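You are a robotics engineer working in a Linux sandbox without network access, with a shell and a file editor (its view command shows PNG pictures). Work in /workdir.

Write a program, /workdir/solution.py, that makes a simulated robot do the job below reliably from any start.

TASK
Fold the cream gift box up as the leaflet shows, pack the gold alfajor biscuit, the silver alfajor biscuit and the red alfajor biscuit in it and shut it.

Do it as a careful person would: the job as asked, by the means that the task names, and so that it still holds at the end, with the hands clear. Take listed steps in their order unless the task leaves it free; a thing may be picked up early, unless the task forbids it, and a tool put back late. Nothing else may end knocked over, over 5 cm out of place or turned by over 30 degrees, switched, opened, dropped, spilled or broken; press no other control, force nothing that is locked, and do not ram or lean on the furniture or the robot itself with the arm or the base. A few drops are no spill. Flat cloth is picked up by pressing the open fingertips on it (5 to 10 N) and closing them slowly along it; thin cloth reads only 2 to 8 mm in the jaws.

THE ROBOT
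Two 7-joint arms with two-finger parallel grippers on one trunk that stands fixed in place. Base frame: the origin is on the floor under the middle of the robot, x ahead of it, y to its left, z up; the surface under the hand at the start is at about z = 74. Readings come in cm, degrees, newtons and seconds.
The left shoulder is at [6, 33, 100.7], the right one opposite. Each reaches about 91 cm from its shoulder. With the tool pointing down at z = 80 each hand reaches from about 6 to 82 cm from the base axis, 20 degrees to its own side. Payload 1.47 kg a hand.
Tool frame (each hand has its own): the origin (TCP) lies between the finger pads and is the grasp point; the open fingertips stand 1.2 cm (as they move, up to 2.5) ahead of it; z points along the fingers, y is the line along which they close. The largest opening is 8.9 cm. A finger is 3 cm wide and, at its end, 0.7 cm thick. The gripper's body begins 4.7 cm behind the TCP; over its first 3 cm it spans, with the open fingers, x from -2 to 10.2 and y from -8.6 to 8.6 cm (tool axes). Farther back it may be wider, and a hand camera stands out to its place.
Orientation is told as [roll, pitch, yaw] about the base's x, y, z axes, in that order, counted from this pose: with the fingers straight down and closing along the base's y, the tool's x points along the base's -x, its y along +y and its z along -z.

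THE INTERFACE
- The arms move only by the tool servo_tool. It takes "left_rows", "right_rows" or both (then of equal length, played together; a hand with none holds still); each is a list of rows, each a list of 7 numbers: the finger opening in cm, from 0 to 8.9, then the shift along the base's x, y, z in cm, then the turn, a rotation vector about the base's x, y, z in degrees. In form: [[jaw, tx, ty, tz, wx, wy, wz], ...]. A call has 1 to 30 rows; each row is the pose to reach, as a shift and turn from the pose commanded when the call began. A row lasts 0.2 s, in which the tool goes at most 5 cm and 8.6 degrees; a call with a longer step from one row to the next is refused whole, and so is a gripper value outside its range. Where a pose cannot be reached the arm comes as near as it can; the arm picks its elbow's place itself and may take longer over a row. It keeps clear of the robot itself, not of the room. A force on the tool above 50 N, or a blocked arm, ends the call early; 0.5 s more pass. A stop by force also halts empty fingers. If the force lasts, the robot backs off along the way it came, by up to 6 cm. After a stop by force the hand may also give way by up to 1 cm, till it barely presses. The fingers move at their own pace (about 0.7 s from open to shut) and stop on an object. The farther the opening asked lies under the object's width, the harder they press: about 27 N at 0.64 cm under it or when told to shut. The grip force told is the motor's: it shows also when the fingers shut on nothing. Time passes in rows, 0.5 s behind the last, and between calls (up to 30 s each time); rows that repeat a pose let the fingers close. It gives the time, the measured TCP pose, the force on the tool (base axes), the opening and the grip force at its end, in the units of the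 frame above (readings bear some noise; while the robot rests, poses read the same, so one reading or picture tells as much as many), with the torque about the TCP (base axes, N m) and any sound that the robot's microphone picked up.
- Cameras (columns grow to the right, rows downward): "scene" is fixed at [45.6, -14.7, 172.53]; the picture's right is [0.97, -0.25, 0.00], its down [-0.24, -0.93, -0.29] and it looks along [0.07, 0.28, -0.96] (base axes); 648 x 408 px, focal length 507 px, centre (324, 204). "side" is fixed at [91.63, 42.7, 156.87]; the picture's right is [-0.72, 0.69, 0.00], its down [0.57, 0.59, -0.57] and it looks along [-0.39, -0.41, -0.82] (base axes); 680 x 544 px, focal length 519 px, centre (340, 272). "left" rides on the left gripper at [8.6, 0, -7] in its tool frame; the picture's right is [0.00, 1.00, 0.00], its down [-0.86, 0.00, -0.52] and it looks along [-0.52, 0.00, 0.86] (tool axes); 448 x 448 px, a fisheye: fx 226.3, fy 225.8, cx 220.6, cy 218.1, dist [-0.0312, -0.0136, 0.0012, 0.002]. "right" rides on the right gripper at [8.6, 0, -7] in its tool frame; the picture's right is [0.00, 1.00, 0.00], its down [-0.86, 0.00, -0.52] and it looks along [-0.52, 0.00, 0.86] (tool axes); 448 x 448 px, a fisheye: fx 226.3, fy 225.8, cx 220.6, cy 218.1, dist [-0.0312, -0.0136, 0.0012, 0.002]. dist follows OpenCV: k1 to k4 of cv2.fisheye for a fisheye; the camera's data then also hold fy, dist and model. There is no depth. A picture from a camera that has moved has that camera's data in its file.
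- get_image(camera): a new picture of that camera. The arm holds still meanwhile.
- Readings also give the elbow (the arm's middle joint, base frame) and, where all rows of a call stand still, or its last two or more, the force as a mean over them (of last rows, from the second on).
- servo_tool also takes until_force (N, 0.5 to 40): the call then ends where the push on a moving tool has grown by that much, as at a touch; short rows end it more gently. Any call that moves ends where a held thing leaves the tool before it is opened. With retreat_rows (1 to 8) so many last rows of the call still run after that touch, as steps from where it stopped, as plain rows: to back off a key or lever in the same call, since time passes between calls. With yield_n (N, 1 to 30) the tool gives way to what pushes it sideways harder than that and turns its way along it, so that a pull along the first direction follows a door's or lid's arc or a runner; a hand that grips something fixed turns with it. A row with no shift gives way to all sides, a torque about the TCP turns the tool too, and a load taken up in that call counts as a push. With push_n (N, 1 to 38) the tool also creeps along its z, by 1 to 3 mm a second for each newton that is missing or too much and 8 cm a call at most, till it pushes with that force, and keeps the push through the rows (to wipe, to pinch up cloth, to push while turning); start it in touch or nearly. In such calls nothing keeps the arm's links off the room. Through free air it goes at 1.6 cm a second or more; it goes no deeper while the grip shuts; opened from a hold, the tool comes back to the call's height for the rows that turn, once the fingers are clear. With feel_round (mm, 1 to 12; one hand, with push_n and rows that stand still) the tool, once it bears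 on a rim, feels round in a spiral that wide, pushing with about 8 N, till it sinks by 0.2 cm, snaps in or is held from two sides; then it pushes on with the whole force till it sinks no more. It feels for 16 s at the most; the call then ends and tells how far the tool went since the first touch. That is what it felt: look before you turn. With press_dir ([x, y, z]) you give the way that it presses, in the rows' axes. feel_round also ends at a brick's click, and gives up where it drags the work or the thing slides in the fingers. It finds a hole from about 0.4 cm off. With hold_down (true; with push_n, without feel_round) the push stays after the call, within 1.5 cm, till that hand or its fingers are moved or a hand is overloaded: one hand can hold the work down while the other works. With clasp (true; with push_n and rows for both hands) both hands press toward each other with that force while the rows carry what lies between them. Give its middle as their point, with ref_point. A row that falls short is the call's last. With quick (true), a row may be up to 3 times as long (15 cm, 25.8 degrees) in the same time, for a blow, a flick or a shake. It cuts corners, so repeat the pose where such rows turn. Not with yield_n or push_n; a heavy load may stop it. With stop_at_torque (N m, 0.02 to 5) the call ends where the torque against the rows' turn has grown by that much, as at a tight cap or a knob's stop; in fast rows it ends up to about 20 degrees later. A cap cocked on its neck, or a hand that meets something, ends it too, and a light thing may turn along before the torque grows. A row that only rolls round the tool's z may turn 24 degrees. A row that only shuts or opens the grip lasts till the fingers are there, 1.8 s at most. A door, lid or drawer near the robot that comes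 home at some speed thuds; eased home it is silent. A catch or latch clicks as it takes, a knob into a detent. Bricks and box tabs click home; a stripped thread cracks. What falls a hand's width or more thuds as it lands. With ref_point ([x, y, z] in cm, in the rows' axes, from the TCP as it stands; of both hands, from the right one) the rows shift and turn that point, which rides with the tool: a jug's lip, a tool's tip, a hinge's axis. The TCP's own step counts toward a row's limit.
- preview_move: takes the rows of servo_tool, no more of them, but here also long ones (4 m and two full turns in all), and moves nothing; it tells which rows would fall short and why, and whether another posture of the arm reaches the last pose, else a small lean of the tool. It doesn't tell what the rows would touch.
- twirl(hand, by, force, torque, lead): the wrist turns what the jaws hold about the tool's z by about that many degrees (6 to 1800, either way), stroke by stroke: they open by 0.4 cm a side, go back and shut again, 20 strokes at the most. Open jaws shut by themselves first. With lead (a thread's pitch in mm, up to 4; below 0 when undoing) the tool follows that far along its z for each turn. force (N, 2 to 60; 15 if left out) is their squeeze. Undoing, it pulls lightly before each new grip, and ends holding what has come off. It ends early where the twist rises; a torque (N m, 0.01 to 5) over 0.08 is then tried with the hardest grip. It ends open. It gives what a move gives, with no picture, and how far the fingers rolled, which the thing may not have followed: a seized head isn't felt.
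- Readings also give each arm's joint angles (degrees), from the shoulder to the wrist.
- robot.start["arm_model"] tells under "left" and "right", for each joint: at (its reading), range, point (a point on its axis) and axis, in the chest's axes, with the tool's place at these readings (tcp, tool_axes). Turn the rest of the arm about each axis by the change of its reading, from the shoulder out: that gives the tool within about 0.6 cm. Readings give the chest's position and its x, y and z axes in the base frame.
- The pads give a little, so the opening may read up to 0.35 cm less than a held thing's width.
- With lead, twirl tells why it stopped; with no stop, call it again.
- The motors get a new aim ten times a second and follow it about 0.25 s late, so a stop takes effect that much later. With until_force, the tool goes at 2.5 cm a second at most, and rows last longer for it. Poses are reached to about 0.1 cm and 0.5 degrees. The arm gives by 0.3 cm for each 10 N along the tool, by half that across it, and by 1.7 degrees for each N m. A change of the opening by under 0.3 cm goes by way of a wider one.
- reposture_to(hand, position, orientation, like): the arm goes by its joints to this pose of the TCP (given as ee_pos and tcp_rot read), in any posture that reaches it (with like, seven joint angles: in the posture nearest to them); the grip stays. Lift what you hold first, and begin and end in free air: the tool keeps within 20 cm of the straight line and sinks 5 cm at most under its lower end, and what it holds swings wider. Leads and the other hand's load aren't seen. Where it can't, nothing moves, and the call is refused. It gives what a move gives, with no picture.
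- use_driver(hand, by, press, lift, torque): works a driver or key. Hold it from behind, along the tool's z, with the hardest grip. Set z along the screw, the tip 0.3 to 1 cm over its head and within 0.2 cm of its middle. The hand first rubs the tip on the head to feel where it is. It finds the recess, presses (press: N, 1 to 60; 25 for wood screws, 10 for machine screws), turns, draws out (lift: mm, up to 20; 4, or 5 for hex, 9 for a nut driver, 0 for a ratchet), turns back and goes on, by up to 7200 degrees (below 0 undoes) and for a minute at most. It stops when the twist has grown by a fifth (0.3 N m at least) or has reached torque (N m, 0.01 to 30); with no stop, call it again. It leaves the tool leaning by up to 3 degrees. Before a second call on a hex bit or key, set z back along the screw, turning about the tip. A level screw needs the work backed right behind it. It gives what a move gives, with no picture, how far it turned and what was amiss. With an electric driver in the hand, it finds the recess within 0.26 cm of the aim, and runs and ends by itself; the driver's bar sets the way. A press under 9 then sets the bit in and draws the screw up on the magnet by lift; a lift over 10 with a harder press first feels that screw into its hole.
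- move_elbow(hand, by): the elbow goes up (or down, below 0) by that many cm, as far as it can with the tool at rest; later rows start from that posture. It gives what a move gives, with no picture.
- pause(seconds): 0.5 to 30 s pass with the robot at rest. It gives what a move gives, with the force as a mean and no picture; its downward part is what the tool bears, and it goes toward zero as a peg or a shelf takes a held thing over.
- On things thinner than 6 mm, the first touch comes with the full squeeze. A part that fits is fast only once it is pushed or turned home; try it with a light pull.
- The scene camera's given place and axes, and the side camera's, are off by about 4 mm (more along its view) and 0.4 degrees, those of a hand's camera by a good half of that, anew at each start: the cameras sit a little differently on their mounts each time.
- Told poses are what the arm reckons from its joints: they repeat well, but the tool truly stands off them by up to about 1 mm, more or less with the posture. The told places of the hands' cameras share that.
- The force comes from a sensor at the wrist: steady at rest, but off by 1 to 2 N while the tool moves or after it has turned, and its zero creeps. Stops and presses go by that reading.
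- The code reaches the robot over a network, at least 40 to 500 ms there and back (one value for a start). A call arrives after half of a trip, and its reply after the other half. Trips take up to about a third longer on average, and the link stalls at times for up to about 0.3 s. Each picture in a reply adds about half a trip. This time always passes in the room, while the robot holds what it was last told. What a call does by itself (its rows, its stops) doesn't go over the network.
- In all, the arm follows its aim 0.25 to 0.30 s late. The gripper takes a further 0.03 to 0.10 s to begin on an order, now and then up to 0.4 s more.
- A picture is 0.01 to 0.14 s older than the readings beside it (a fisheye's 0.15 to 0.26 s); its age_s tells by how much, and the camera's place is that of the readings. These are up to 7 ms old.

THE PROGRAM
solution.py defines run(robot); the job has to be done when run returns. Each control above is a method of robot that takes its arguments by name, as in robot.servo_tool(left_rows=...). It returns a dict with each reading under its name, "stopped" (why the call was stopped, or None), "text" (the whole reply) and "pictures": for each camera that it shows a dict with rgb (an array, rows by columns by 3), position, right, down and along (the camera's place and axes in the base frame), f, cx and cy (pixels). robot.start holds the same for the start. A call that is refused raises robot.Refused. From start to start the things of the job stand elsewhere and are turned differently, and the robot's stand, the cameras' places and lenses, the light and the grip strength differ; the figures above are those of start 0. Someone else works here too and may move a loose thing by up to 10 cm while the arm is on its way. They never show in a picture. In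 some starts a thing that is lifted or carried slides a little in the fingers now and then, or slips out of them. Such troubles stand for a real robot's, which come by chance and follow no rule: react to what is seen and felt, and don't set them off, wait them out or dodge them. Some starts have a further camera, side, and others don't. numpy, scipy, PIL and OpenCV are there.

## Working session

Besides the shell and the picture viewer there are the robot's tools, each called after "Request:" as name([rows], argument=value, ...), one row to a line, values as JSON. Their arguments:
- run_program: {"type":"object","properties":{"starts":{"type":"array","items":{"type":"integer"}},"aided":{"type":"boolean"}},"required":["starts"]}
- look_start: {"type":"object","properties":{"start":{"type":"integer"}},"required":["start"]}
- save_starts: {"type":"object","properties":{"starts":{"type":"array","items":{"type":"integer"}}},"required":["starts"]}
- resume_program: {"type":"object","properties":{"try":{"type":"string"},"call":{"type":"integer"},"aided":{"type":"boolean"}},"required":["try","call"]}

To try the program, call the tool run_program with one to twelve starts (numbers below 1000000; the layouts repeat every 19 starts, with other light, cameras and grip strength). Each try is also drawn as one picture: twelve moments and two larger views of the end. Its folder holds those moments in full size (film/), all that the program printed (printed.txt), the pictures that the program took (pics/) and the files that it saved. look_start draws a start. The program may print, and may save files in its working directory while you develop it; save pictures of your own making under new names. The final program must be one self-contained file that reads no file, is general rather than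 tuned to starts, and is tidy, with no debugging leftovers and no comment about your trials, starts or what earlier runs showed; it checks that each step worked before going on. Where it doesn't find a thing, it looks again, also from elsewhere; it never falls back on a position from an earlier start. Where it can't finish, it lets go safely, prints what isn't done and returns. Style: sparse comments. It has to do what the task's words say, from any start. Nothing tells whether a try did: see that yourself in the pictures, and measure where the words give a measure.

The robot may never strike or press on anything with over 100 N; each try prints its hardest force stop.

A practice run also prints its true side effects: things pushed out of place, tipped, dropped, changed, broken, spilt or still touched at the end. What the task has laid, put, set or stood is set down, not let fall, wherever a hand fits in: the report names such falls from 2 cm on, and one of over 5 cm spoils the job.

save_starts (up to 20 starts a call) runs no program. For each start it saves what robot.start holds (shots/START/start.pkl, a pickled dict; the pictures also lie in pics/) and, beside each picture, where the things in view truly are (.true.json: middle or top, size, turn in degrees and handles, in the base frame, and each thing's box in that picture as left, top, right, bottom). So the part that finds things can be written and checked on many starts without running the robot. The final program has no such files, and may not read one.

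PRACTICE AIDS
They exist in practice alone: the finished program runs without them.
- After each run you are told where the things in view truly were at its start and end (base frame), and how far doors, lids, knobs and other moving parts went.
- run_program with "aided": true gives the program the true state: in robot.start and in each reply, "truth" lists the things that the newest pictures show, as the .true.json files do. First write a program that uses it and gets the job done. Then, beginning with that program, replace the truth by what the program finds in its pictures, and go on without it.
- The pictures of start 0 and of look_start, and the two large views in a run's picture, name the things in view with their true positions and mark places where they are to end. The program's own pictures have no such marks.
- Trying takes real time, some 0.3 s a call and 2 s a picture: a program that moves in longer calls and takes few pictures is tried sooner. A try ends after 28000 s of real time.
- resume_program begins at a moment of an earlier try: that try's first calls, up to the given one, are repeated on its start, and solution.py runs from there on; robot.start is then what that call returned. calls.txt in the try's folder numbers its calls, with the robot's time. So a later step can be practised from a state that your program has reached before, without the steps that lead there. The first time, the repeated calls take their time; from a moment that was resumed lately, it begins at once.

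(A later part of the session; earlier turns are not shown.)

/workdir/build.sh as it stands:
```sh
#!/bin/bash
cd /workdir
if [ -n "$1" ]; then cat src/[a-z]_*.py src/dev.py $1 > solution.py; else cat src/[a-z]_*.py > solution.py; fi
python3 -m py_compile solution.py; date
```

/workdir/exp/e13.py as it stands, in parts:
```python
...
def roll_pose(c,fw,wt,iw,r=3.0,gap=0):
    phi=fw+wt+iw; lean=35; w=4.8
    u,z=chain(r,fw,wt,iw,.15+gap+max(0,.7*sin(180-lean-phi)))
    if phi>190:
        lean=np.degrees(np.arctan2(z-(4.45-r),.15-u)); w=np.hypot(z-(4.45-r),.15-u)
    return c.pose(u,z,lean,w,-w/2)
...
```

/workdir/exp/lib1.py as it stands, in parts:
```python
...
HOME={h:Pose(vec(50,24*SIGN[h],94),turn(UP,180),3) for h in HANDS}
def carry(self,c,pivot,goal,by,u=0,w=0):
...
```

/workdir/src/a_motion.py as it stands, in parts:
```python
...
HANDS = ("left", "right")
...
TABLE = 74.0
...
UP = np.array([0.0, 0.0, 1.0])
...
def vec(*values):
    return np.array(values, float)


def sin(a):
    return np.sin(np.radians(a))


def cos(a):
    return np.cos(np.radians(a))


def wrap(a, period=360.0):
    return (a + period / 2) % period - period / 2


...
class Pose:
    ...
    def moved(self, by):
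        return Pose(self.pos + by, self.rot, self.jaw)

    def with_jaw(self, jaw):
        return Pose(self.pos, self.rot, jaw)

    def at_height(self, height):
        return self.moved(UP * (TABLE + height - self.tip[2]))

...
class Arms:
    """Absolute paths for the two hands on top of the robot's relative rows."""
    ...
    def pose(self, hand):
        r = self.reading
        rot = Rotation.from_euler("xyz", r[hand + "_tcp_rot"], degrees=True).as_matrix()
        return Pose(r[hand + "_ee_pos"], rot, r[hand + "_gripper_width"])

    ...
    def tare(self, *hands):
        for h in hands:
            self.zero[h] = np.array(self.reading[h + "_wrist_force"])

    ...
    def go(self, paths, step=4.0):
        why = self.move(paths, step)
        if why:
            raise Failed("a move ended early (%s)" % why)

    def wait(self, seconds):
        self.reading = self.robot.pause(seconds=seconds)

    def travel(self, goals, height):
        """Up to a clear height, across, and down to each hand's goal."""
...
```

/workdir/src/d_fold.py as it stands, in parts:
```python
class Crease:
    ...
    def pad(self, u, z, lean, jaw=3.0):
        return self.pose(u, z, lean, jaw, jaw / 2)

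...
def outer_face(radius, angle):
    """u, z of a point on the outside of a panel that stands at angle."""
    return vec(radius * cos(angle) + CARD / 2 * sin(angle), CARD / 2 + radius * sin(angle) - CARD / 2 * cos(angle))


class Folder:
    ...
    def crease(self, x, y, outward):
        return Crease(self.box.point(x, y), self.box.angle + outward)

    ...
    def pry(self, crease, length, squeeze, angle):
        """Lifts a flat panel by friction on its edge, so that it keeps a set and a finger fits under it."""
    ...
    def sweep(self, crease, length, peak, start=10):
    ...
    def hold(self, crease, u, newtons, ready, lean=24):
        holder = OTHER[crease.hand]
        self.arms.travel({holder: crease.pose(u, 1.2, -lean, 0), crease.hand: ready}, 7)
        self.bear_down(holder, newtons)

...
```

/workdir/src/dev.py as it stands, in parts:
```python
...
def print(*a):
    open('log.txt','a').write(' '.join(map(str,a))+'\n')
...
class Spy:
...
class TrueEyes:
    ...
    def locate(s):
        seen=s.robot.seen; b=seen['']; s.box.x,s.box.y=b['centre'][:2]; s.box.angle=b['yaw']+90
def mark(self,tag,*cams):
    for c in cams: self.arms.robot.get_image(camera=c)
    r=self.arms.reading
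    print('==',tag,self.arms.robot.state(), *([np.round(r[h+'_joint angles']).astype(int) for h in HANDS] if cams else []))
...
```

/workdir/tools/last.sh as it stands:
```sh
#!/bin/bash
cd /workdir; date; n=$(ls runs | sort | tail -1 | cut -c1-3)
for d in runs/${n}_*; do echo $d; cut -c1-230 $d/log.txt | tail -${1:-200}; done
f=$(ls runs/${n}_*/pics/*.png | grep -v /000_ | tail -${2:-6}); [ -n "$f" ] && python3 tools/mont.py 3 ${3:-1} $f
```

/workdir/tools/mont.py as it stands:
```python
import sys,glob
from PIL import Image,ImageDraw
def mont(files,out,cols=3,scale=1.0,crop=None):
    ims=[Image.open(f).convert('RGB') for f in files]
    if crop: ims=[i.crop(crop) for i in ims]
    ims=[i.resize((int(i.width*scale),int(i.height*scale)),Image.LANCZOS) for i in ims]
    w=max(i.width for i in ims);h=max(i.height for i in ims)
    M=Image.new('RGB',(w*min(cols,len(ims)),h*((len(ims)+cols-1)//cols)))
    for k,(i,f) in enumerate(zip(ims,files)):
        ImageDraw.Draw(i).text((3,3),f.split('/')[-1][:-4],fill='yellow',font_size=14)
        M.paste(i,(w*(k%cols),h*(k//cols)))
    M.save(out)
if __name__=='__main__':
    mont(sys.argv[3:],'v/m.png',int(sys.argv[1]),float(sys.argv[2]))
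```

Request:
resume_program(try="019_start0", call=101, aided=true)

```text
start 0: the program ran to its end; ended at 299 s after 12 calls; force stops 0; side effects: gift is still touched; picture: runs/020_start0/film.png
truly, at the start (base frame, cm): cream gift box middle [57.4, 5.3, 74.1], turned -94.0 degrees; alfajor biscuit middle [76.2, 24.5, 74.9], turned 19.0 degrees; cream gift box inside top [57.5, 5.3, 74.3], turned -94.0 degrees; alfajor biscuit middle [53.8, -16.1, 74.9], turned -102.0 degrees; alfajor biscuit middle [45.9, 28.4, 74.9], turned 66.0 degrees; cream gift box right front ear middle [48.4, -6.3, 74.1], turned to -0.0 degrees (shut 90.0, open 0.0); cream gift box left front ear middle [50.3, 18.2, 74.1], turned to -0.0 degrees (shut 90.0, open 0.0); cream gift box right side middle [56.4, -7.0, 74.1], turned to 0.0 degrees (shut 90.0, open 0.0); cream gift box left side middle [58.3, 17.6, 74.1], turned to 0.0 degrees (shut 90.0, open 0.0); cream gift box wall top middle [47.1, 6.1, 74.1], turned to -0.0 degrees (shut 90.0, open 0.0); cream gift box inner wall middle [44.7, 6.3, 74.1], turned to -0.0 degrees (shut 90.0, open 0.0); cream gift box front wall middle [49.6, 5.9, 74.1], turned to -0.0 degrees (shut 90.0, open 0.0); cream gift box right back ear middle [64.1, -7.5, 74.1], turned to 0.0 degrees (shut 90.0, open 0.0); cream gift box left back ear middle [66.1, 17.0, 74.1], turned to 0.0 degrees (shut 90.0, open 0.0); cream gift box back wall middle [65.2, 4.7, 74.1], turned to -0.0 degrees (shut 90.0, open 0.0); cream gift box right lid wing middle [71.8, -7.1, 74.1], turned to 0.0 degrees (shut 90.0, open 0.0)
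truly, at the end (base frame, cm): cream gift box middle [57.0, -2.5, 74.1], turned -1.0 degrees; alfajor biscuit middle [76.2, 24.5, 74.9], turned 19.0 degrees; cream gift box inside top [57.0, -2.3, 74.3], turned -1.0 degrees; alfajor biscuit middle [55.0, -32.0, 74.9], turned -102.0 degrees; alfajor biscuit middle [45.9, 28.4, 74.9], turned 66.0 degrees; cream gift box back wall middle [57.1, 5.4, 74.2], turned to 0.7 degrees (shut 90.0, open 0.0); cream gift box inner wall middle [57.0, -8.7, 79.0], turned to 49.1 degrees (shut 90.0, open 0.0); cream gift box wall top middle [57.0, -10.8, 77.8], turned to 56.1 degrees (shut 90.0, open 0.0); cream gift box left back ear middle [49.0, 3.0, 76.6], turned to 87.7 degrees (shut 90.0, open 0.0); cream gift box right back ear middle [65.2, 3.0, 76.6], turned to 86.0 degrees (shut 90.0, open 0.0); cream gift box front wall middle [57.0, -9.5, 75.8], turned to 50.4 degrees (shut 90.0, open 0.0); cream gift box left side middle [46.6, -2.4, 76.3], turned to 81.6 degrees (shut 90.0, open 0.0); cream gift box right side middle [67.5, -2.6, 76.3], turned to 81.1 degrees (shut 90.0, open 0.0); cream gift box lid middle [57.2, 12.7, 74.2], turned to -0.1 degrees (shut 90.0, open 0.0); cream gift box right front ear middle [64.8, -8.1, 76.7], turned to 85.3 degrees (shut 90.0, open 0.0); cream gift box left front ear middle [49.2, -7.9, 76.7], turned to 85.9 degrees (shut 90.0, open 0.0)
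truly, parts that move: cream gift box right front ear turns from 90 (shut) to 0 (open) degrees: -0 at the start, -0 to 112.8 on the way, 85.3 at the end; cream gift box left front ear turns from 90 (shut) to 0 (open) degrees: -0 at the start, -0 to 105.3 on the way, 85.9 at the end; cream gift box right side turns from 90 (shut) to 0 (open) degrees: 0 at the start, 0 to 91.3 on the way, 81.1 at the end; cream gift box left side turns from 90 (shut) to 0 (open) degrees: 0 at the start, 0 to 90.3 on the way, 81.6 at the end; cream gift box wall top turns from 90 (shut) to 0 (open) degrees: -0 at the start, -0 to 97.7 on the way, 56.1 at the end; cream gift box inner wall turns from 90 (shut) to 0 (open) degrees: -0 at the start, -1.3 to 84.9 on the way, 49.1 at the end; cream gift box front wall turns from 90 (shut) to 0 (open) degrees: -0 at the start, -0 to 91.3 on the way, 50.4 at the end; cream gift box right back ear turns from 90 (shut) to 0 (open) degrees: 0 at the start, 0 to 86 on the way, 86 at the end
```

```bash
cd /workdir && tools/last.sh 60 9 .8 | cut -c1-170
```

```text
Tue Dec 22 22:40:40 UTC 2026
runs/020_start0
1 280s __init__ Fl(0 1 17) Fr(-4 -2 7) box[57.1, -2.3, 74.1] 90/0 FW=88 IW=60 LBE=88 LFE=90 LS=90 RBE=86 RFE=90 RS=90 WT=98
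2 282s run Fl(-0 1 18) R(57.1 -7.1 1.17 w2.2) Fr(1 4 -2) box[57.1, -2.4, 74.1] 89/0 IW=61 WT=97
25.9
3 284s run Fl(-0 1 18) R(57.1 -7.1 1.24 w2.2) Fr(3 3 -5) box[57.0, -2.4, 74.2] 90/0 IW=63 WT=96
25.0
4 286s run Fl(-1 1 18) R(57.0 -7.2 1.40 w2.0) Fr(1 3 -5) box[57.0, -2.4, 74.3] 89/1 IW=71 WT=90
22.0
5 287s run Fl(-2 1 19) R(57.0 -7.3 1.42 w2.0) Fr(2 2 -5) box[57.0, -2.5, 74.3] 89/1 IW=74 WT=88
20.2
6 290s run Fl(0 0 17) R(57.0 -7.3 1.29 w1.9) Fr(-6 -0 10) box[57.0, -2.5, 74.1] 89/0 IW=76 WT=87
7 292s run Fl(0 0 17) R(57.0 -7.4 1.29 w1.8) Fr(-5 -1 8) IW=84 LS=88 RS=88 WT=81
== shut  box[57.0, -2.5, 74.1] 89/0 FW=88 IW=85 LBE=88 LFE=90 LS=88 RBE=86 RFE=90 RS=88 WT=81 [ 51  42 -34 106  84  55 -36] [ 55  39 -33 103  30  47   7]
9 296s run Fl(-0 0 18) R(57.0 -7.4 1.41 w4.1) Fr(-2 2 0) FW=87 IW=73 LFE=89 RFE=89 WT=75
10 297s run Fl(-0 0 18) R(57.0 -7.6 8.84 w4.0) Fr(-1 -0 -0) FW=50 IW=49 LFE=86 LS=82 RFE=85 RS=81 WT=56
== end  box[57.0, -2.5, 74.1] 89/0 FW=50 IW=49 LBE=88 LFE=86 LS=82 RBE=86 RFE=85 RS=81 WT=56 [ 51  42 -34 106  84  55 -36] [ 58  32 -37 101  23  56  12]
```

View /workdir/v/m.png

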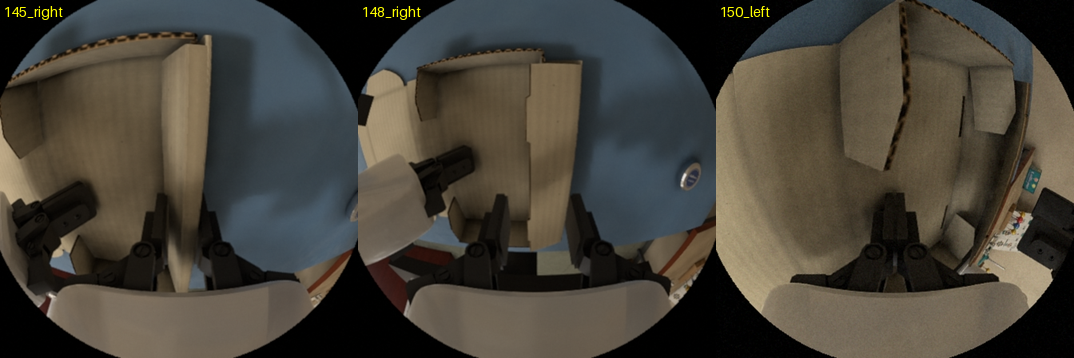

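```bash
cd /workdir && cat exp/lib1.py > exp/e13.py; cat >> exp/e13.py <<'E'
def run(robot):
    robot=Spy(robot); arms=Arms(robot); eyes=TrueEyes(robot); f=Folder(arms,eyes); box=eyes.box
    c=f.crease(-5.65,0,180); h=c.hand
    arms.aim[h]=roll_pose(c,90,93,65).moved(-UP*.6).with_jaw(.3)
    for i in range(12):
        w=arms.pose(h).jaw
        if w<1.1: break
        j=.4*(i%2); arms.aim[h]=arms.aim[h].with_jaw(j)
        arms.go({h:[c.pose(.15-w/2+1.0,1.0,0,j)]*5},.3); print(arms.reading[h+'_grasp_force'])
    arms.go({h:[c.pose(-.35,1.0,0,j)]*3},.3)
    arms.go({h:[c.pose(-.35,1.0,0,.9)]*3},.3)
    arms.go({h:[c.pose(-.35,.6,0,.9)]*3},.3)
    f.mark('shut','right')
    a=arms.aim[h].with_jaw(4); arms.go({h:[a,a,a]}); arms.go({h:a.at_height(9)}); f.mark('end','right','left')
E
./build.sh exp/e13.py
```

```text
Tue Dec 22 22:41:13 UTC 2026
```

Request:
resume_program(try="019_start0", call=101, aided=true)

```text
start 0: the program ran to its end; ended at 315 s after 17 calls; force stops 0; side effects: gift is still touched; picture: runs/021_start0/film.png
truly, at the start (base frame, cm): cream gift box middle [57.4, 5.3, 74.1], turned -94.0 degrees; alfajor biscuit middle [76.2, 24.5, 74.9], turned 19.0 degrees; cream gift box inside top [57.5, 5.3, 74.3], turned -94.0 degrees; alfajor biscuit middle [53.8, -16.1, 74.9], turned -102.0 degrees; alfajor biscuit middle [45.9, 28.4, 74.9], turned 66.0 degrees; cream gift box right front ear middle [48.4, -6.3, 74.1], turned to -0.0 degrees (shut 90.0, open 0.0); cream gift box left front ear middle [50.3, 18.2, 74.1], turned to -0.0 degrees (shut 90.0, open 0.0); cream gift box right side middle [56.4, -7.0, 74.1], turned to 0.0 degrees (shut 90.0, open 0.0); cream gift box left side middle [58.3, 17.6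, 74.1], turned to 0.0 degrees (shut 90.0, open 0.0); cream gift box wall top middle [47.1, 6.1, 74.1], turned to -0.0 degrees (shut 90.0, open 0.0); cream gift box inner wall middle [44.7, 6.3, 74.1], turned to -0.0 degrees (shut 90.0, open 0.0); cream gift box front wall middle [49.6, 5.9, 74.1], turned to -0.0 degrees (shut 90.0, open 0.0); cream gift box right back ear middle [64.1, -7.5, 74.1], turned to 0.0 degrees (shut 90.0, open 0.0); cream gift box left back ear middle [66.1, 17.0, 74.1], turned to 0.0 degrees (shut 90.0, open 0.0); cream gift box back wall middle [65.2, 4.7, 74.1], turned to -0.0 degrees (shut 90.0, open 0.0); cream gift box right lid wing middle [71.8, -7.1, 74.1], turned to 0.0 degrees (shut 90.0, open 0.0)
truly, at the end (base frame, cm): cream gift box middle [57.1, -2.5, 74.1], turned 0.0 degrees; alfajor biscuit middle [76.2, 24.5, 74.9], turned 19.0 degrees; cream gift box inside top [57.1, -2.3, 74.3], turned 0.0 degrees; alfajor biscuit middle [55.0, -32.0, 74.9], turned -102.0 degrees; alfajor biscuit middle [45.9, 28.4, 74.9], turned 66.0 degrees; cream gift box back wall middle [57.1, 5.3, 74.1], turned to 0.1 degrees (shut 90.0, open 0.0); cream gift box wall top middle [57.1, -7.8, 78.5], turned to 79.2 degrees (shut 90.0, open 0.0); cream gift box left back ear middle [49.3, 3.0, 76.3], turned to 87.7 degrees (shut 90.0, open 0.0); cream gift box right back ear middle [64.9, 3.0, 76.3], turned to 86.0 degrees (shut 90.0, open 0.0); cream gift box inner wall middle [57.1, -7.5, 76.5], turned to 99.7 degrees (shut 90.0, open 0.0); cream gift box front wall middle [57.1, -8.2, 76.3], turned to 89.4 degrees (shut 90.0, open 0.0); cream gift box left side middle [46.9, -2.5, 76.3], turned to 88.5 degrees (shut 90.0, open 0.0); cream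 gift box right side middle [67.3, -2.5, 76.3], turned to 88.5 degrees (shut 90.0, open 0.0); cream gift box lid middle [57.1, 12.6, 74.2], turned to -0.1 degrees (shut 90.0, open 0.0); cream gift box right front ear middle [64.6, -7.8, 76.4], turned to 89.5 degrees (shut 90.0, open 0.0); cream gift box left lid wing middle [45.9, 12.9, 74.2], turned to 0.0 degrees (shut 90.0, open 0.0)
truly, parts that move: cream gift box right front ear turns from 90 (shut) to 0 (open) degrees: -0 at the start, -0 to 89.6 on the way, 89.5 at the end; cream gift box left front ear turns from 90 (shut) to 0 (open) degrees: -0 at the start, -0 to -0 on the way, -0 at the end; cream gift box right side turns from 90 (shut) to 0 (open) degrees: 0 at the start, 0 to 90 on the way, 88.5 at the end; cream gift box left side turns from 90 (shut) to 0 (open) degrees: 0 at the start, 0 to 90 on the way, 88.5 at the end; cream gift box wall top turns from 90 (shut) to 0 (open) degrees: -0 at the start, -0 to 97.7 on the way, 79.2 at the end; cream gift box inner wall turns from 90 (shut) to 0 (open) degrees: -0 at the start, -0 to 109.3 on the way, 99.7 at the end; cream gift box front wall turns from 90 (shut) to 0 (open) degrees: -0 at the start, -0 to 89.9 on the way, 89.4 at the end; cream gift box right back ear turns from 90 (shut) to 0 (open) degrees: 0 at the start, 0 to 86 on the way, 86 at the end
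```

```bash
cd /workdir && tools/last.sh 60 9 .8 | cut -c1-170
```

```text
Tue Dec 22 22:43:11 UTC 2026
runs/021_start0
1 280s __init__ Fl(0 1 17) Fr(-4 -2 7) box[57.1, -2.3, 74.1] 90/0 FW=88 IW=60 LBE=88 LS=90 RBE=86 RFE=90 RS=90 WT=98
2 283s run Fl(0 1 17) R(57.2 -7.1 1.26 w2.2) Fr(-2 7 7) box[57.1, -2.4, 74.1] 90/0 IW=62 WT=96
25.8
3 286s run Fl(0 0 17) R(57.1 -7.2 1.24 w2.1) Fr(-0 7 6) IW=64 WT=94
24.9
4 288s run Fl(0 0 17) R(57.1 -7.2 1.25 w2.1) Fr(-1 6 4) IW=66 WT=93
23.4
5 291s run Fl(1 -0 17) R(57.1 -7.3 1.29 w2.0) Fr(0 7 4) box[57.1, -2.5, 74.1] 90/0 IW=72 WT=89
21.5
6 293s run Fl(1 -0 17) R(57.1 -7.3 1.29 w2.0) Fr(-2 6 7) IW=75 WT=88
20.1
7 296s run Fl(1 -0 17) R(57.1 -7.5 1.30 w1.6) Fr(-3 4 7) FW=89 IW=93 WT=76
23.1
8 298s run Fl(1 -0 17) R(57.1 -7.6 1.27 w1.4) Fr(-2 4 8) IW=100 WT=72
18.9
9 301s run Fl(1 -0 17) R(57.1 -7.9 1.28 w1.0) Fr(-3 4 6) FW=90 IW=109 LS=89 RS=89 WT=71
16.7
10 303s run Fl(1 -1 16) R(57.1 -7.9 1.27 w0.9) Fr(-6 -6 9) IW=108 WT=72
11 306s run Fl(0 -0 17) R(57.1 -7.8 0.74 w1.0) Fr(-2 -3 -1) IW=104 WT=76
12 308s run Fl(1 -0 17) R(57.1 -7.8 0.63 w1.0) Fr(-4 -4 5) IW=101 LS=88 RS=88 WT=79
== shut  box[57.1, -2.5, 74.1] 90/0 FW=90 IW=101 LBE=88 LS=88 RBE=86 RFE=90 RS=88 WT=79 [ 51  42 -34 106  84  55 -36] [ 55  40 -33 102  28  47   8]
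14 311s run Fl(0 0 17) R(57.1 -7.8 0.75 w4.0) Fr(-1 -0 -1) FW=89 IW=100
15 313s run Fl(0 0 17) R(57.1 -7.5 8.86 w4.0) Fr(-2 -0 -0)
== end  box[57.1, -2.5, 74.1] 90/0 FW=89 IW=100 LBE=88 LS=88 RBE=86 RFE=90 RS=88 WT=79 [ 51  42 -34 106  84  55 -36] [ 57  31 -36 100  22  56  12]
```

View /workdir/v/m.png

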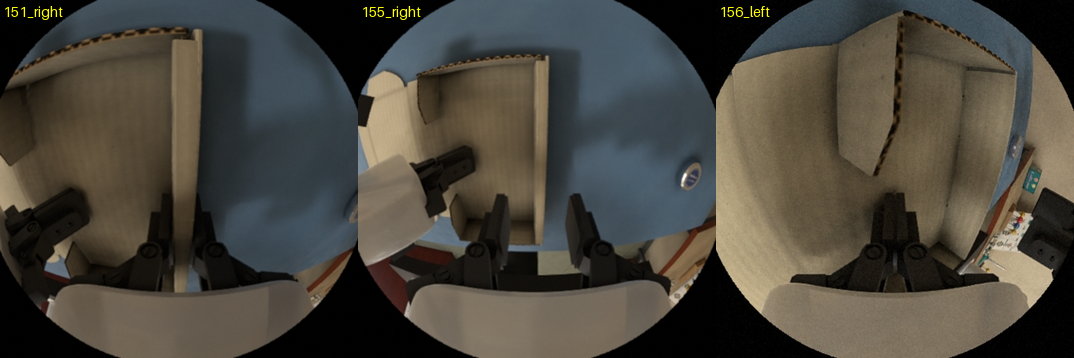

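```bash
cd /workdir
cat exp/lib1.py > exp/e15.py; cat >> exp/e15.py <<'E'
def run(robot):
    robot=Spy(robot); arms=Arms(robot); eyes=TrueEyes(robot); f=Folder(arms,eyes); box=eyes.box
    c=f.crease(-5.65,0,180); h=c.hand
    arms.aim[h]=roll_pose(c,90,93,65).moved(-UP*.6).with_jaw(2.1)
    arms.go({h:c.pose(-.9,1.1,-6,2.1)},.3)
    arms.aim[h]=arms.aim[h].with_jaw(0)
    for i in range(12):
        w=arms.pose(h).jaw
        if w<1.1: break
        arms.go({h:[c.pose(.15-w/2+.6,1.2,l,0) for l in ((-6,-6,-3,0,3,6) if i==0 else (6,6,6))]},.3); print(arms.reading[h+'_grasp_force'])
    arms.go({h:[c.pose(-.35,1.0,-3,0)]*3},.3)
    arms.go({h:[c.pose(-.35,1.0,0,.9),c.pose(-.35,.6,0,.9)]},.2)
    a=arms.aim[h].with_jaw(4); arms.go({h:[a,a,a]})
    arms.travel({h:c.pose(-.55,5.3,0,0)},7); arms.tare(h)
    for z in (4.2,3.6,3.0): arms.go({h:c.pose(-.55,z,0,0)},.3)
    arms.wait(4)
    arms.go({h:arms.aim[h].at_height(8)})
    eyes.locate()
    c=f.crease(5.65,0,0); h=c.hand; L=18.05
    f.hold(c,-3,20,c.pad(L+1,1,7),24)
    print(f.pry(c,L,6,25))
    f.mark('end','left','side')
E
./build.sh exp/e15.py
```

```text
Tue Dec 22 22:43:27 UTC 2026
```

Request:
resume_program(try="019_start0", call=101, aided=true)

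```text
start 0: the program ran to its end; ended at 354 s after 38 calls; force stops 0; side effects: gift is still touched; gift inner is still touched; picture: runs/022_start0/film.png
truly, at the start (base frame, cm): cream gift box middle [57.4, 5.3, 74.1], turned -94.0 degrees; alfajor biscuit middle [76.2, 24.5, 74.9], turned 19.0 degrees; cream gift box inside top [57.5, 5.3, 74.3], turned -94.0 degrees; alfajor biscuit middle [53.8, -16.1, 74.9], turned -102.0 degrees; alfajor biscuit middle [45.9, 28.4, 74.9], turned 66.0 degrees; cream gift box right front ear middle [48.4, -6.3, 74.1], turned to -0.0 degrees (shut 90.0, open 0.0); cream gift box left front ear middle [50.3, 18.2, 74.1], turned to -0.0 degrees (shut 90.0, open 0.0); cream gift box right side middle [56.4, -7.0, 74.1], turned to 0.0 degrees (shut 90.0, open 0.0); cream gift box left side middle [58.3, 17.6, 74.1], turned to 0.0 degrees (shut 90.0, open 0.0); cream gift box wall top middle [47.1, 6.1, 74.1], turned to -0.0 degrees (shut 90.0, open 0.0); cream gift box inner wall middle [44.7, 6.3, 74.1], turned to -0.0 degrees (shut 90.0, open 0.0); cream gift box front wall middle [49.6, 5.9, 74.1], turned to -0.0 degrees (shut 90.0, open 0.0); cream gift box right back ear middle [64.1, -7.5, 74.1], turned to 0.0 degrees (shut 90.0, open 0.0); cream gift box left back ear middle [66.1, 17.0, 74.1], turned to 0.0 degrees (shut 90.0, open 0.0); cream gift box back wall middle [65.2, 4.7, 74.1], turned to -0.0 degrees (shut 90.0, open 0.0); cream gift box right lid wing middle [71.8, -7.1, 74.1], turned to 0.0 degrees (shut 90.0, open 0.0)
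truly, at the end (base frame, cm): cream gift box middle [57.1, -2.4, 74.1], turned 1.0 degrees; alfajor biscuit middle [76.2, 24.5, 74.9], turned 19.0 degrees; cream gift box inside top [57.1, -2.3, 74.3], turned 1.0 degrees; alfajor biscuit middle [55.0, -32.0, 74.9], turned -102.0 degrees; alfajor biscuit middle [45.9, 28.4, 74.9], turned 66.0 degrees; cream gift box inner wall middle [57.1, -7.4, 76.3], turned to 85.4 degrees (shut 90.0, open 0.0); cream gift box back wall middle [57.0, 5.4, 74.2], turned to 0.6 degrees (shut 90.0, open 0.0); cream gift box wall top middle [57.1, -7.8, 78.4], turned to 93.6 degrees (shut 90.0, open 0.0); cream gift box front wall middle [57.1, -8.1, 76.3], turned to 89.4 degrees (shut 90.0, open 0.0); cream gift box lid flap middle [56.8, 19.6, 74.4], turned to 0.7 degrees (shut 90.0, open 0.0); cream gift box right back ear middle [64.7, 3.2, 76.3], turned to 85.9 degrees (shut 90.0, open 0.0); cream gift box left back ear middle [49.3, 2.9, 76.3], turned to 87.6 degrees (shut 90.0, open 0.0); cream gift box right front ear middle [64.6, -7.7, 76.3], turned to 89.5 degrees (shut 90.0, open 0.0); cream gift box right side middle [67.2, -2.3, 76.3], turned to 89.7 degrees (shut 90.0, open 0.0); cream gift box left side middle [46.9, -2.5, 76.3], turned to 89.7 degrees (shut 90.0, open 0.0); cream gift box lid middle [56.9, 12.7, 74.3], turned to 0.3 degrees (shut 90.0, open 0.0)
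truly, parts that move: cream gift box right front ear turns from 90 (shut) to 0 (open) degrees: -0 at the start, -0 to 90.9 on the way, 89.5 at the end; cream gift box left front ear turns from 90 (shut) to 0 (open) degrees: -0 at the start, -0 to -0 on the way, -0 at the end; cream gift box right side turns from 90 (shut) to 0 (open) degrees: 0 at the start, 0 to 90 on the way, 89.7 at the end; cream gift box left side turns from 90 (shut) to 0 (open) degrees: 0 at the start, 0 to 90 on the way, 89.7 at the end; cream gift box wall top turns from 90 (shut) to 0 (open) degrees: -0 at the start, -0 to 97.7 on the way, 93.6 at the end; cream gift box inner wall turns from 90 (shut) to 0 (open) degrees: -0 at the start, -0 to 107.8 on the way, 85.4 at the end; cream gift box front wall turns from 90 (shut) to 0 (open) degrees: -0 at the start, -0 to 90.7 on the way, 89.4 at the end; cream gift box right back ear turns from 90 (shut) to 0 (open) degrees: 0 at the start, 0 to 86 on the way, 85.9 at the end
```

```bash
cd /workdir && tools/last.sh 60 9 .8 | cut -c1-170
```

```text
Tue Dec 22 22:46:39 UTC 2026
runs/022_start0
1 280s __init__ Fl(0 1 17) Fr(-4 -2 7) box[57.1, -2.3, 74.1] 90/0 FW=88 IW=60 LBE=88 LS=90 RBE=86 RFE=90 RS=90 WT=98
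2 283s run Fl(1 2 17) R(57.0 -7.0 0.98 w2.6) Fr(-5 -1 1) box[57.1, -2.3, 74.2] 90/0 FW=91 IW=64 RFE=91 WT=93
3 286s run Fl(0 2 18) R(57.1 -7.5 1.06 w1.2) Fr(-2 -1 4) box[57.2, -2.3, 74.1] 90/0 FW=90 IW=108 LS=88 RFE=90 RS=88 WT=69
26.7
4 288s run Fl(0 0 17) R(57.0 -7.6 1.07 w1.2) Fr(-0 6 2) box[57.1, -2.4, 74.1] 90/0 IW=107 WT=70
26.9
5 289s run Fl(0 0 17) R(57.0 -7.6 1.07 w1.2) Fr(-1 6 2)
27.5
6 291s run Fl(1 -0 17) R(57.0 -7.7 1.07 w1.2) Fr(-2 5 1) box[57.1, -2.5, 74.1] 90/0
27.9
7 293s run Fl(1 -0 17) R(57.1 -7.7 1.05 w1.2) Fr(-1 5 0)
27.2
8 294s run Fl(1 -0 17) R(57.1 -7.7 1.05 w1.2) Fr(-3 5 2)
26.8
9 296s run Fl(1 -0 17) R(57.1 -7.7 1.05 w1.2) Fr(-3 4 2)
26.9
10 298s run Fl(1 -0 17) R(57.1 -7.7 1.05 w1.2) Fr(-1 4 1)
26.7
11 299s run Fl(0 -0 17) R(57.1 -7.7 1.05 w1.2) Fr(-1 4 2)
27.1
12 301s run Fl(1 -1 17) R(57.1 -7.7 1.05 w1.2) Fr(-3 4 0)
26.5
13 303s run Fl(1 -1 17) R(57.1 -7.7 1.05 w1.2) Fr(-1 4 2)
27.1
14 304s run Fl(1 -1 17) R(57.1 -7.7 1.05 w1.2) Fr(-1 4 1)
27.1
15 307s run Fl(2 -0 16) R(57.1 -7.8 1.04 w1.0) Fr(-6 -6 7) box[57.2, -2.5, 74.1] 90/0 FW=91 IW=108 WT=72
16 308s run Fl(1 0 16) R(57.2 -7.7 0.70 w1.0) Fr(-2 -3 4) box[57.2, -2.4, 74.1] 90/0 FW=90 IW=103 WT=77
17 311s run Fl(1 0 17) R(57.2 -7.8 0.82 w4.0) Fr(-1 -0 -1) IW=101 WT=78
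18 313s run Fl(1 0 17) R(57.1 -7.4 5.15 w0.0) Fr(-1 0 -1)
19 315s run Fl(2 -0 16) R(57.1 -7.4 4.61 w0.0) Fr(-6 -2 10) IW=98 LS=89 RS=89 WT=81
   ! ['heard: click, click']
20 316s run Fl(2 -0 16) R(57.1 -7.2 4.55 w0.0) Fr(-10 -3 19) FW=91 IW=95 RFE=91 WT=84
21 318s run Fl(3 -0 15) R(57.1 -7.2 4.49 w0.0) Fr(-15 -5 29) IW=89 WT=90
22 323s wait Fl(3 -0 15) Fr(-14 -4 28) box[57.2, -2.4, 74.1] 91/0 IW=85 LS=90 RS=90 WT=94
23 324s run Fl(1 0 17) R(57.0 -7.3 7.83 w0.0) Fr(-1 -0 -0) FW=89 RFE=90
24 328s hold L(56.4 21.0 0.15 w3.0) Fl(0 1 5) R(57.1 0.3 1.02 w0.0) Fr(-1 0 -0) box[56.9, -2.2, 74.2] 91/0
25 330s bear_down Fl(2 2 3) R(57.2 0.3 0.28 w0.0) Fr(-10 -3 26) box[56.9, -2.2, 74.1] 90/0
26 331s press Fl(1 1 4) R(57.2 0.4 0.30 w0.0) Fr(-4 0 16)
27 333s press Fl(2 1 4) R(57.2 0.4 0.30 w0.0) Fr(-7 -1 21)
28 334s pry L(56.4 21.3 0.01 w3.2) Fl(-11 4 26) Fr(-5 -0 20)
29 336s press L(56.3 21.0 0.58 w3.0) Fl(1 1 0) Fr(-7 -1 21)
30 338s press L(56.3 20.9 0.13 w3.0) Fl(-1 0 4) Fr(-7 -1 21)
31 339s press L(56.3 21.1 0.09 w3.0) Fl(-3 2 8) Fr(-6 -1 20)
32 341s pry L(56.5 20.0 0.13 w3.1) Fl(1 5 7) Fr(-6 -1 21) box[57.0, -2.2, 74.1] 90/0
33 342s press L(56.6 19.9 0.11 w3.2) Fl(0 8 7) Fr(-6 -1 20)
34 346s pry L(56.5 18.5 6.33 w3.2) Fl(0 10 3) Fr(-5 -1 20) box[57.0, -2.3, 74.1] 91/0 BW=9 L=14 LF=5
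35 349s wait Fl(2 9 3) Fr(-5 -2 21) box[57.0, -2.4, 74.1] 91/0
36 352s pry L(56.3 21.1 5.54 w3.0) Fl(1 1 0) Fr(-4 -2 21) box[57.1, -2.4, 74.1] 91/0
True
== end  box[57.1, -2.4, 74.1] 91/0 FW=89 IW=85 LBE=88 LS=90 RBE=86 RFE=90 RS=90 WT=94 [ 62  33 -56 115  43  53 -17] [ 43  39 -19 102  55  42 -15]
```

```bash
cd /workdir
cat >> exp/lib1.py <<'E'
def resync(arms):
    arms.go({h:arms.aim[h].moved(UP*3) for h in HANDS})
    for h in HANDS: arms.aim[h]=arms.pose(h).with_jaw(arms.aim[h].jaw)
def overbend(self,c,L,peak,dwell=6):
    arms,h=self.arms,c.hand
    def P(a,gap=0):
        u,z=outer_face(L-.9,a)+vec(sin(a),-cos(a))*gap
        return c.pose(u,z,25,0,.7*np.clip((a-155)/15,-1,1))
    arms.travel({h:P(75,1.2)},6)
    arms.go({h:[P(a) for a in np.linspace(75,peak,10)]+[P(peak,-.4)]},.7); arms.wait(dwell)
    arms.go({h:[P(a,.2) for a in np.linspace(peak,90,6)]+[P(90,1).at_height(7)]},1.2)
Folder.overbend=overbend
E
cat exp/lib1.py > exp/e16.py; cat >> exp/e16.py <<'E'
def run(robot):
    robot=Spy(robot); arms=Arms(robot); resync(arms); eyes=TrueEyes(robot); f=Folder(arms,eyes); box=eyes.box
    c=f.crease(20.25,0,0); L=3.45
    f.hold(c,-7,32,c.pad(L+1,1,7),32)
    print(f.pry(c,L,14,40))
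    f.sweep(c,L,130); f.mark('flap','left')
    f.overbend(c,L,160)
    eyes.locate(); f.carry(f.crease(-5.3,0,180),(4.3,0),vec(56,2,TABLE),-wrap(box.angle),w=.6)
    for s in (1,-1):
        eyes.locate(); c=f.crease(16.2,9.7*s,90*s); L=3.55
        f.hold(c,-9,20,c.pad(L+1,1,7),24); f.mark('wing',c.hand)
        print(f.pry(c,L,10,38))
        f.sweep(c,L,150)
    arms.travel(HOME,7)
    f.mark('end','left','side')
E
./build.sh exp/e16.py; sed -n 123,125p runs/022_start0/calls.txt
```

```text
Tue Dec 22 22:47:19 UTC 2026
123 322.9 s pause
124 324.5 s servo_tool
125 327.7 s servo_tool
```

Request:
resume_program(try="022_start0", call=124, aided=true)

```text
start 0: the program ran to its end; ended at 484 s after 57 calls; force stops 0; side effects: none; picture: runs/023_start0/film.png
truly, at the start (base frame, cm): cream gift box middle [57.4, 5.3, 74.1], turned -94.0 degrees; alfajor biscuit middle [76.2, 24.5, 74.9], turned 19.0 degrees; cream gift box inside top [57.5, 5.3, 74.3], turned -94.0 degrees; alfajor biscuit middle [53.8, -16.1, 74.9], turned -102.0 degrees; alfajor biscuit middle [45.9, 28.4, 74.9], turned 66.0 degrees; cream gift box right front ear middle [48.4, -6.3, 74.1], turned to -0.0 degrees (shut 90.0, open 0.0); cream gift box left front ear middle [50.3, 18.2, 74.1], turned to -0.0 degrees (shut 90.0, open 0.0); cream gift box right side middle [56.4, -7.0, 74.1], turned to 0.0 degrees (shut 90.0, open 0.0); cream gift box left side middle [58.3, 17.6, 74.1], turned to 0.0 degrees (shut 90.0, open 0.0); cream gift box wall top middle [47.1, 6.1, 74.1], turned to -0.0 degrees (shut 90.0, open 0.0); cream gift box inner wall middle [44.7, 6.3, 74.1], turned to -0.0 degrees (shut 90.0, open 0.0); cream gift box front wall middle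 [49.6, 5.9, 74.1], turned to -0.0 degrees (shut 90.0, open 0.0); cream gift box right back ear middle [64.1, -7.5, 74.1], turned to 0.0 degrees (shut 90.0, open 0.0); cream gift box left back ear middle [66.1, 17.0, 74.1], turned to 0.0 degrees (shut 90.0, open 0.0); cream gift box back wall middle [65.2, 4.7, 74.1], turned to -0.0 degrees (shut 90.0, open 0.0); cream gift box right lid wing middle [71.8, -7.1, 74.1], turned to 0.0 degrees (shut 90.0, open 0.0)
truly, at the end (base frame, cm): cream gift box middle [51.6, 2.4, 74.2], turned -90.0 degrees; alfajor biscuit middle [76.2, 24.5, 74.9], turned 19.0 degrees; cream gift box inside top [51.7, 2.4, 74.3], turned -90.0 degrees; alfajor biscuit middle [55.0, -32.0, 74.9], turned -102.0 degrees; alfajor biscuit middle [45.9, 28.4, 74.9], turned 66.0 degrees; cream gift box left side middle [51.6, 12.5, 76.3], turned to 89.5 degrees (shut 90.0, open 0.0); cream gift box left back ear middle [57.0, 10.1, 76.3], turned to 87.5 degrees (shut 90.0, open 0.0); cream gift box right side middle [51.5, -7.8, 76.3], turned to 89.5 degrees (shut 90.0, open 0.0); cream gift box right back ear middle [57.1, -5.4, 76.3], turned to 85.8 degrees (shut 90.0, open 0.0); cream gift box wall top middle [46.2, 2.4, 78.4], turned to 91.8 degrees (shut 90.0, open 0.0); cream gift box left lid wing middle [66.9, 12.2, 75.7], turned to 85.3 degrees (shut 90.0, open 0.0); cream gift box inner wall middle [46.6, 2.4, 76.3], turned to 87.3 degrees (shut 90.0, open 0.0); cream gift box front wall middle [45.9, 2.4, 76.3], turned to 89.3 degrees (shut 90.0, open 0.0); cream gift box right lid wing middle [66.9, -7.4, 75.7], turned to 86.2 degrees (shut 90.0, open 0.0); cream gift box back wall middle [59.4, 2.4, 74.2], turned to -0.0 degrees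 (shut 90.0, open 0.0); cream gift box lid middle [66.7, 2.4, 74.1], turned to 0.0 degrees (shut 90.0, open 0.0)
truly, parts that move: cream gift box right front ear turns from 90 (shut) to 0 (open) degrees: -0 at the start, -0 to 90.9 on the way, 89.5 at the end; cream gift box left front ear turns from 90 (shut) to 0 (open) degrees: -0 at the start, -0 to -0 on the way, -0 at the end; cream gift box right side turns from 90 (shut) to 0 (open) degrees: 0 at the start, 0 to 90 on the way, 89.5 at the end; cream gift box left side turns from 90 (shut) to 0 (open) degrees: 0 at the start, 0 to 90 on the way, 89.5 at the end; cream gift box wall top turns from 90 (shut) to 0 (open) degrees: -0 at the start, -0 to 97.7 on the way, 91.8 at the end; cream gift box inner wall turns from 90 (shut) to 0 (open) degrees: -0 at the start, -0 to 107.8 on the way, 87.3 at the end; cream gift box front wall turns from 90 (shut) to 0 (open) degrees: -0 at the start, -0 to 90.7 on the way, 89.3 at the end; cream gift box right back ear turns from 90 (shut) to 0 (open) degrees: 0 at the start, 0 to 86 on the way, 85.8 at the end
```

```bash
cd /workdir && tools/last.sh 70 9 .8 | cut -c1-170
```

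```text
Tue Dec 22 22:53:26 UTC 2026
runs/023_start0
1 326s __init__ Fl(2 0 16) Fr(-1 -0 -1) box[57.2, -2.4, 74.1] 91/0 FW=89 IW=85 LBE=88 LS=90 RBE=86 RFE=90 RS=90 WT=94
2 327s resync L(56.6 0.2 2.19 w0.0) R(57.1 -7.4 10.80 w0.0) Fr(-2 -0 -1) box[56.9, -2.2, 74.1] 91/0
3 332s hold L(56.5 21.0 1.22 w3.0) R(56.6 11.0 1.29 w0.0) Fr(-2 0 -1)
4 334s bear_down R(56.7 11.1 0.32 w0.0) Fr(-12 -6 34) box[57.0, -2.2, 74.1] 91/0
5 336s pry L(56.4 21.0 0.19 w3.0) Fl(0 1 2) Fr(-12 -6 34) box[57.0, -2.2, 74.2] 91/0
6 337s press L(56.4 21.1 0.16 w3.0) Fl(-2 1 6) Fr(-12 -6 34)
7 338s press L(56.4 21.0 0.18 w3.0) Fl(-0 1 3) Fr(-12 -6 34)
8 340s press L(56.4 21.0 0.17 w3.0) Fl(1 0 3) Fr(-12 -6 34)
9 342s pry L(56.6 19.9 0.18 w3.2) Fl(1 12 4) Fr(-12 -6 34)
10 343s press L(56.6 19.8 0.17 w3.3) Fl(-1 14 5) Fr(-11 -6 34)
11 346s pry L(56.6 19.5 1.60 w3.3) Fl(1 16 2) Fr(-11 -6 34) LF=25
12 349s wait Fl(1 16 2) Fr(-11 -6 34) LF=26
13 351s pry L(56.4 21.0 2.07 w3.0) Fl(1 1 0) Fr(-11 -6 34) LF=9
True
14 353s sweep L(56.4 20.9 0.76 w3.0) Fl(1 1 1) Fr(-11 -5 34)
15 357s sweep L(56.7 15.3 3.13 w3.0) Fl(1 3 5) Fr(-10 -5 34) LF=121
16 366s wait Fl(1 3 4) Fr(-10 -5 34) LF=123
17 370s sweep L(56.6 17.8 6.57 w3.0) Fr(-9 -4 33) box[57.1, -2.2, 74.2] 91/0 LF=72
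== flap  box[57.1, -2.2, 74.2] 91/0 IW=85 LBE=88 LS=90 LF=72 RBE=86 RS=90 WT=94 [ 49  28 -46 116  57  56 -31] [ 44  45 -12  93  64  39 -15]
19 372s overbend L(56.6 20.7 2.03 w0.0) Fr(-9 -4 33)
20 376s overbend L(56.7 15.5 1.10 w0.0) Fl(-0 4 4) Fr(-9 -4 33) LF=162
21 383s wait Fl(1 4 3) Fr(-8 -4 33) IW=86
22 386s overbend L(56.5 19.9 7.00 w0.0) Fr(-8 -4 32) LF=96
23 390s carry L(50.0 24.1 17.61 w3.0) R(57.2 -7.7 1.86 w3.4) Fr(-1 -0 -0) box[56.8, -2.5, 74.2] 91/0 FW=89 RFE=90
24 392s carry Fl(1 1 0) R(57.2 -7.5 1.84 w1.0) Fr(-1 -0 -0) box[56.8, -2.1, 74.2] 91/0 IW=87
25 398s carry Fl(1 1 0) R(46.4 2.0 1.84 w1.0) box[51.8, 2.3, 74.2] 0/0
26 400s carry Fl(1 1 0) R(46.4 2.1 7.09 w3.5) Fr(-1 0 -1) box[51.7, 2.4, 74.1] 0/0 WT=92
27 405s hold L(67.9 15.2 1.32 w3.0) Fl(1 1 1) R(68.0 3.1 1.24 w0.0) Fr(-2 0 -1) LF=96
28 407s bear_down Fl(1 1 0) R(67.9 3.2 0.29 w0.0) Fr(-5 -1 17) box[51.8, 2.4, 74.1] 0/0
== wing  box[51.8, 2.4, 74.1] 0/0 IW=87 LBE=88 LS=90 LF=96 RBE=86 RS=90 WT=92 [ 42  54 -41  81  46  60 -11] [ 36  58 -20  69  51  53  -4]
30 410s pry L(67.9 15.2 0.20 w3.0) Fl(1 1 1) Fr(-4 -1 16)
31 411s press L(67.9 15.2 0.19 w3.0) Fl(-1 1 4) Fr(-4 -1 16)
32 413s pry L(68.0 14.0 0.17 w3.1) Fl(-1 7 6) Fr(-4 -1 16) box[51.8, 2.4, 74.2] 0/0
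33 414s press L(68.0 14.0 0.16 w3.2) Fl(-3 10 7) Fr(-4 -1 16)
34 417s pry L(68.0 13.4 1.68 w3.2) Fl(2 10 1) Fr(-6 -3 17) box[51.8, 2.3, 74.2] 0/0 LLW=27
35 420s wait Fl(2 10 1) Fr(-6 -3 17) box[51.8, 2.2, 74.2] 0/0 LLW=28
36 422s pry L(67.9 15.1 2.13 w3.0) Fr(-6 -3 17) LLW=11
True
37 424s sweep L(67.8 15.0 0.79 w3.0) Fr(-6 -4 17)
38 428s sweep L(68.0 8.4 2.56 w3.0) Fl(2 1 3) Fr(-5 -3 17) box[51.8, 2.3, 74.2] 0/0 LLW=143
39 437s wait Fl(2 1 3) Fr(-5 -3 17) LLW=144
40 440s sweep L(67.9 11.9 6.61 w3.0) Fr(-5 -3 17) LLW=85
41 444s hold L(68.0 1.7 1.27 w0.0) R(68.0 -10.4 1.24 w3.0) Fr(-1 -0 -1) box[51.6, 2.2, 74.2] 0/0
42 446s bear_down L(68.0 1.7 0.28 w0.0) Fl(-3 3 19) Fr(-1 -0 -1) box[51.7, 2.2, 74.2] 0/0
== wing  box[51.7, 2.2, 74.2] 0/0 IW=87 LBE=88 LLW=85 LS=90 LF=96 RBE=86 RS=90 WT=92 [ 39  57 -29  74  59  57 -12] [ 38  52 -29  77  36  57  -1]
44 448s pry Fl(-3 2 19) R(68.0 -10.5 0.23 w3.0)
45 450s press Fl(-3 2 18) R(68.0 -10.5 0.22 w3.0) Fr(-2 -0 4)
46 452s pry Fl(-3 2 18) R(68.1 -9.4 0.19 w3.1) Fr(-2 -8 6)
47 453s press Fl(-3 2 18) R(68.1 -9.3 0.20 w3.2) Fr(-4 -10 6)
48 456s pry Fl(-3 4 19) R(68.1 -8.8 1.70 w3.2) Fr(-0 -10 -0) box[51.7, 2.4, 74.2] 0/0 RLW=26
49 459s wait Fl(-3 4 19) Fr(-0 -10 0) RLW=27
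50 461s pry Fl(-3 4 19) R(68.0 -10.4 2.24 w3.0) Fr(-1 -0 -1) RLW=10
True
51 462s sweep Fl(-3 4 19) R(68.0 -10.3 0.83 w3.0) Fr(-2 -0 -1)
52 467s sweep Fl(-3 4 18) R(68.1 -3.7 2.62 w3.0) Fr(-1 -1 2) RLW=144
53 476s wait Fl(-2 3 18) Fr(-1 -1 2) RLW=145
54 479s sweep Fl(-2 3 19) R(67.9 -7.2 6.61 w3.0) Fr(-2 -0 -1) RLW=86
55 482s run L(50.0 24.1 17.55 w3.0) Fl(1 1 0) R(50.0 -24.0 17.56 w3.0) Fr(-1 -0 -1) box[51.6, 2.4, 74.2] 0/0 FW=89
== end  box[51.6, 2.4, 74.2] 0/0 FW=89 IW=87 LBE=88 LLW=85 LS=90 RBE=86 RLW=86 RS=90 WT=92 [ 74  -4 -61 124  -4  59  15] [ 50  -3 -38 124  -2  58  13]
```

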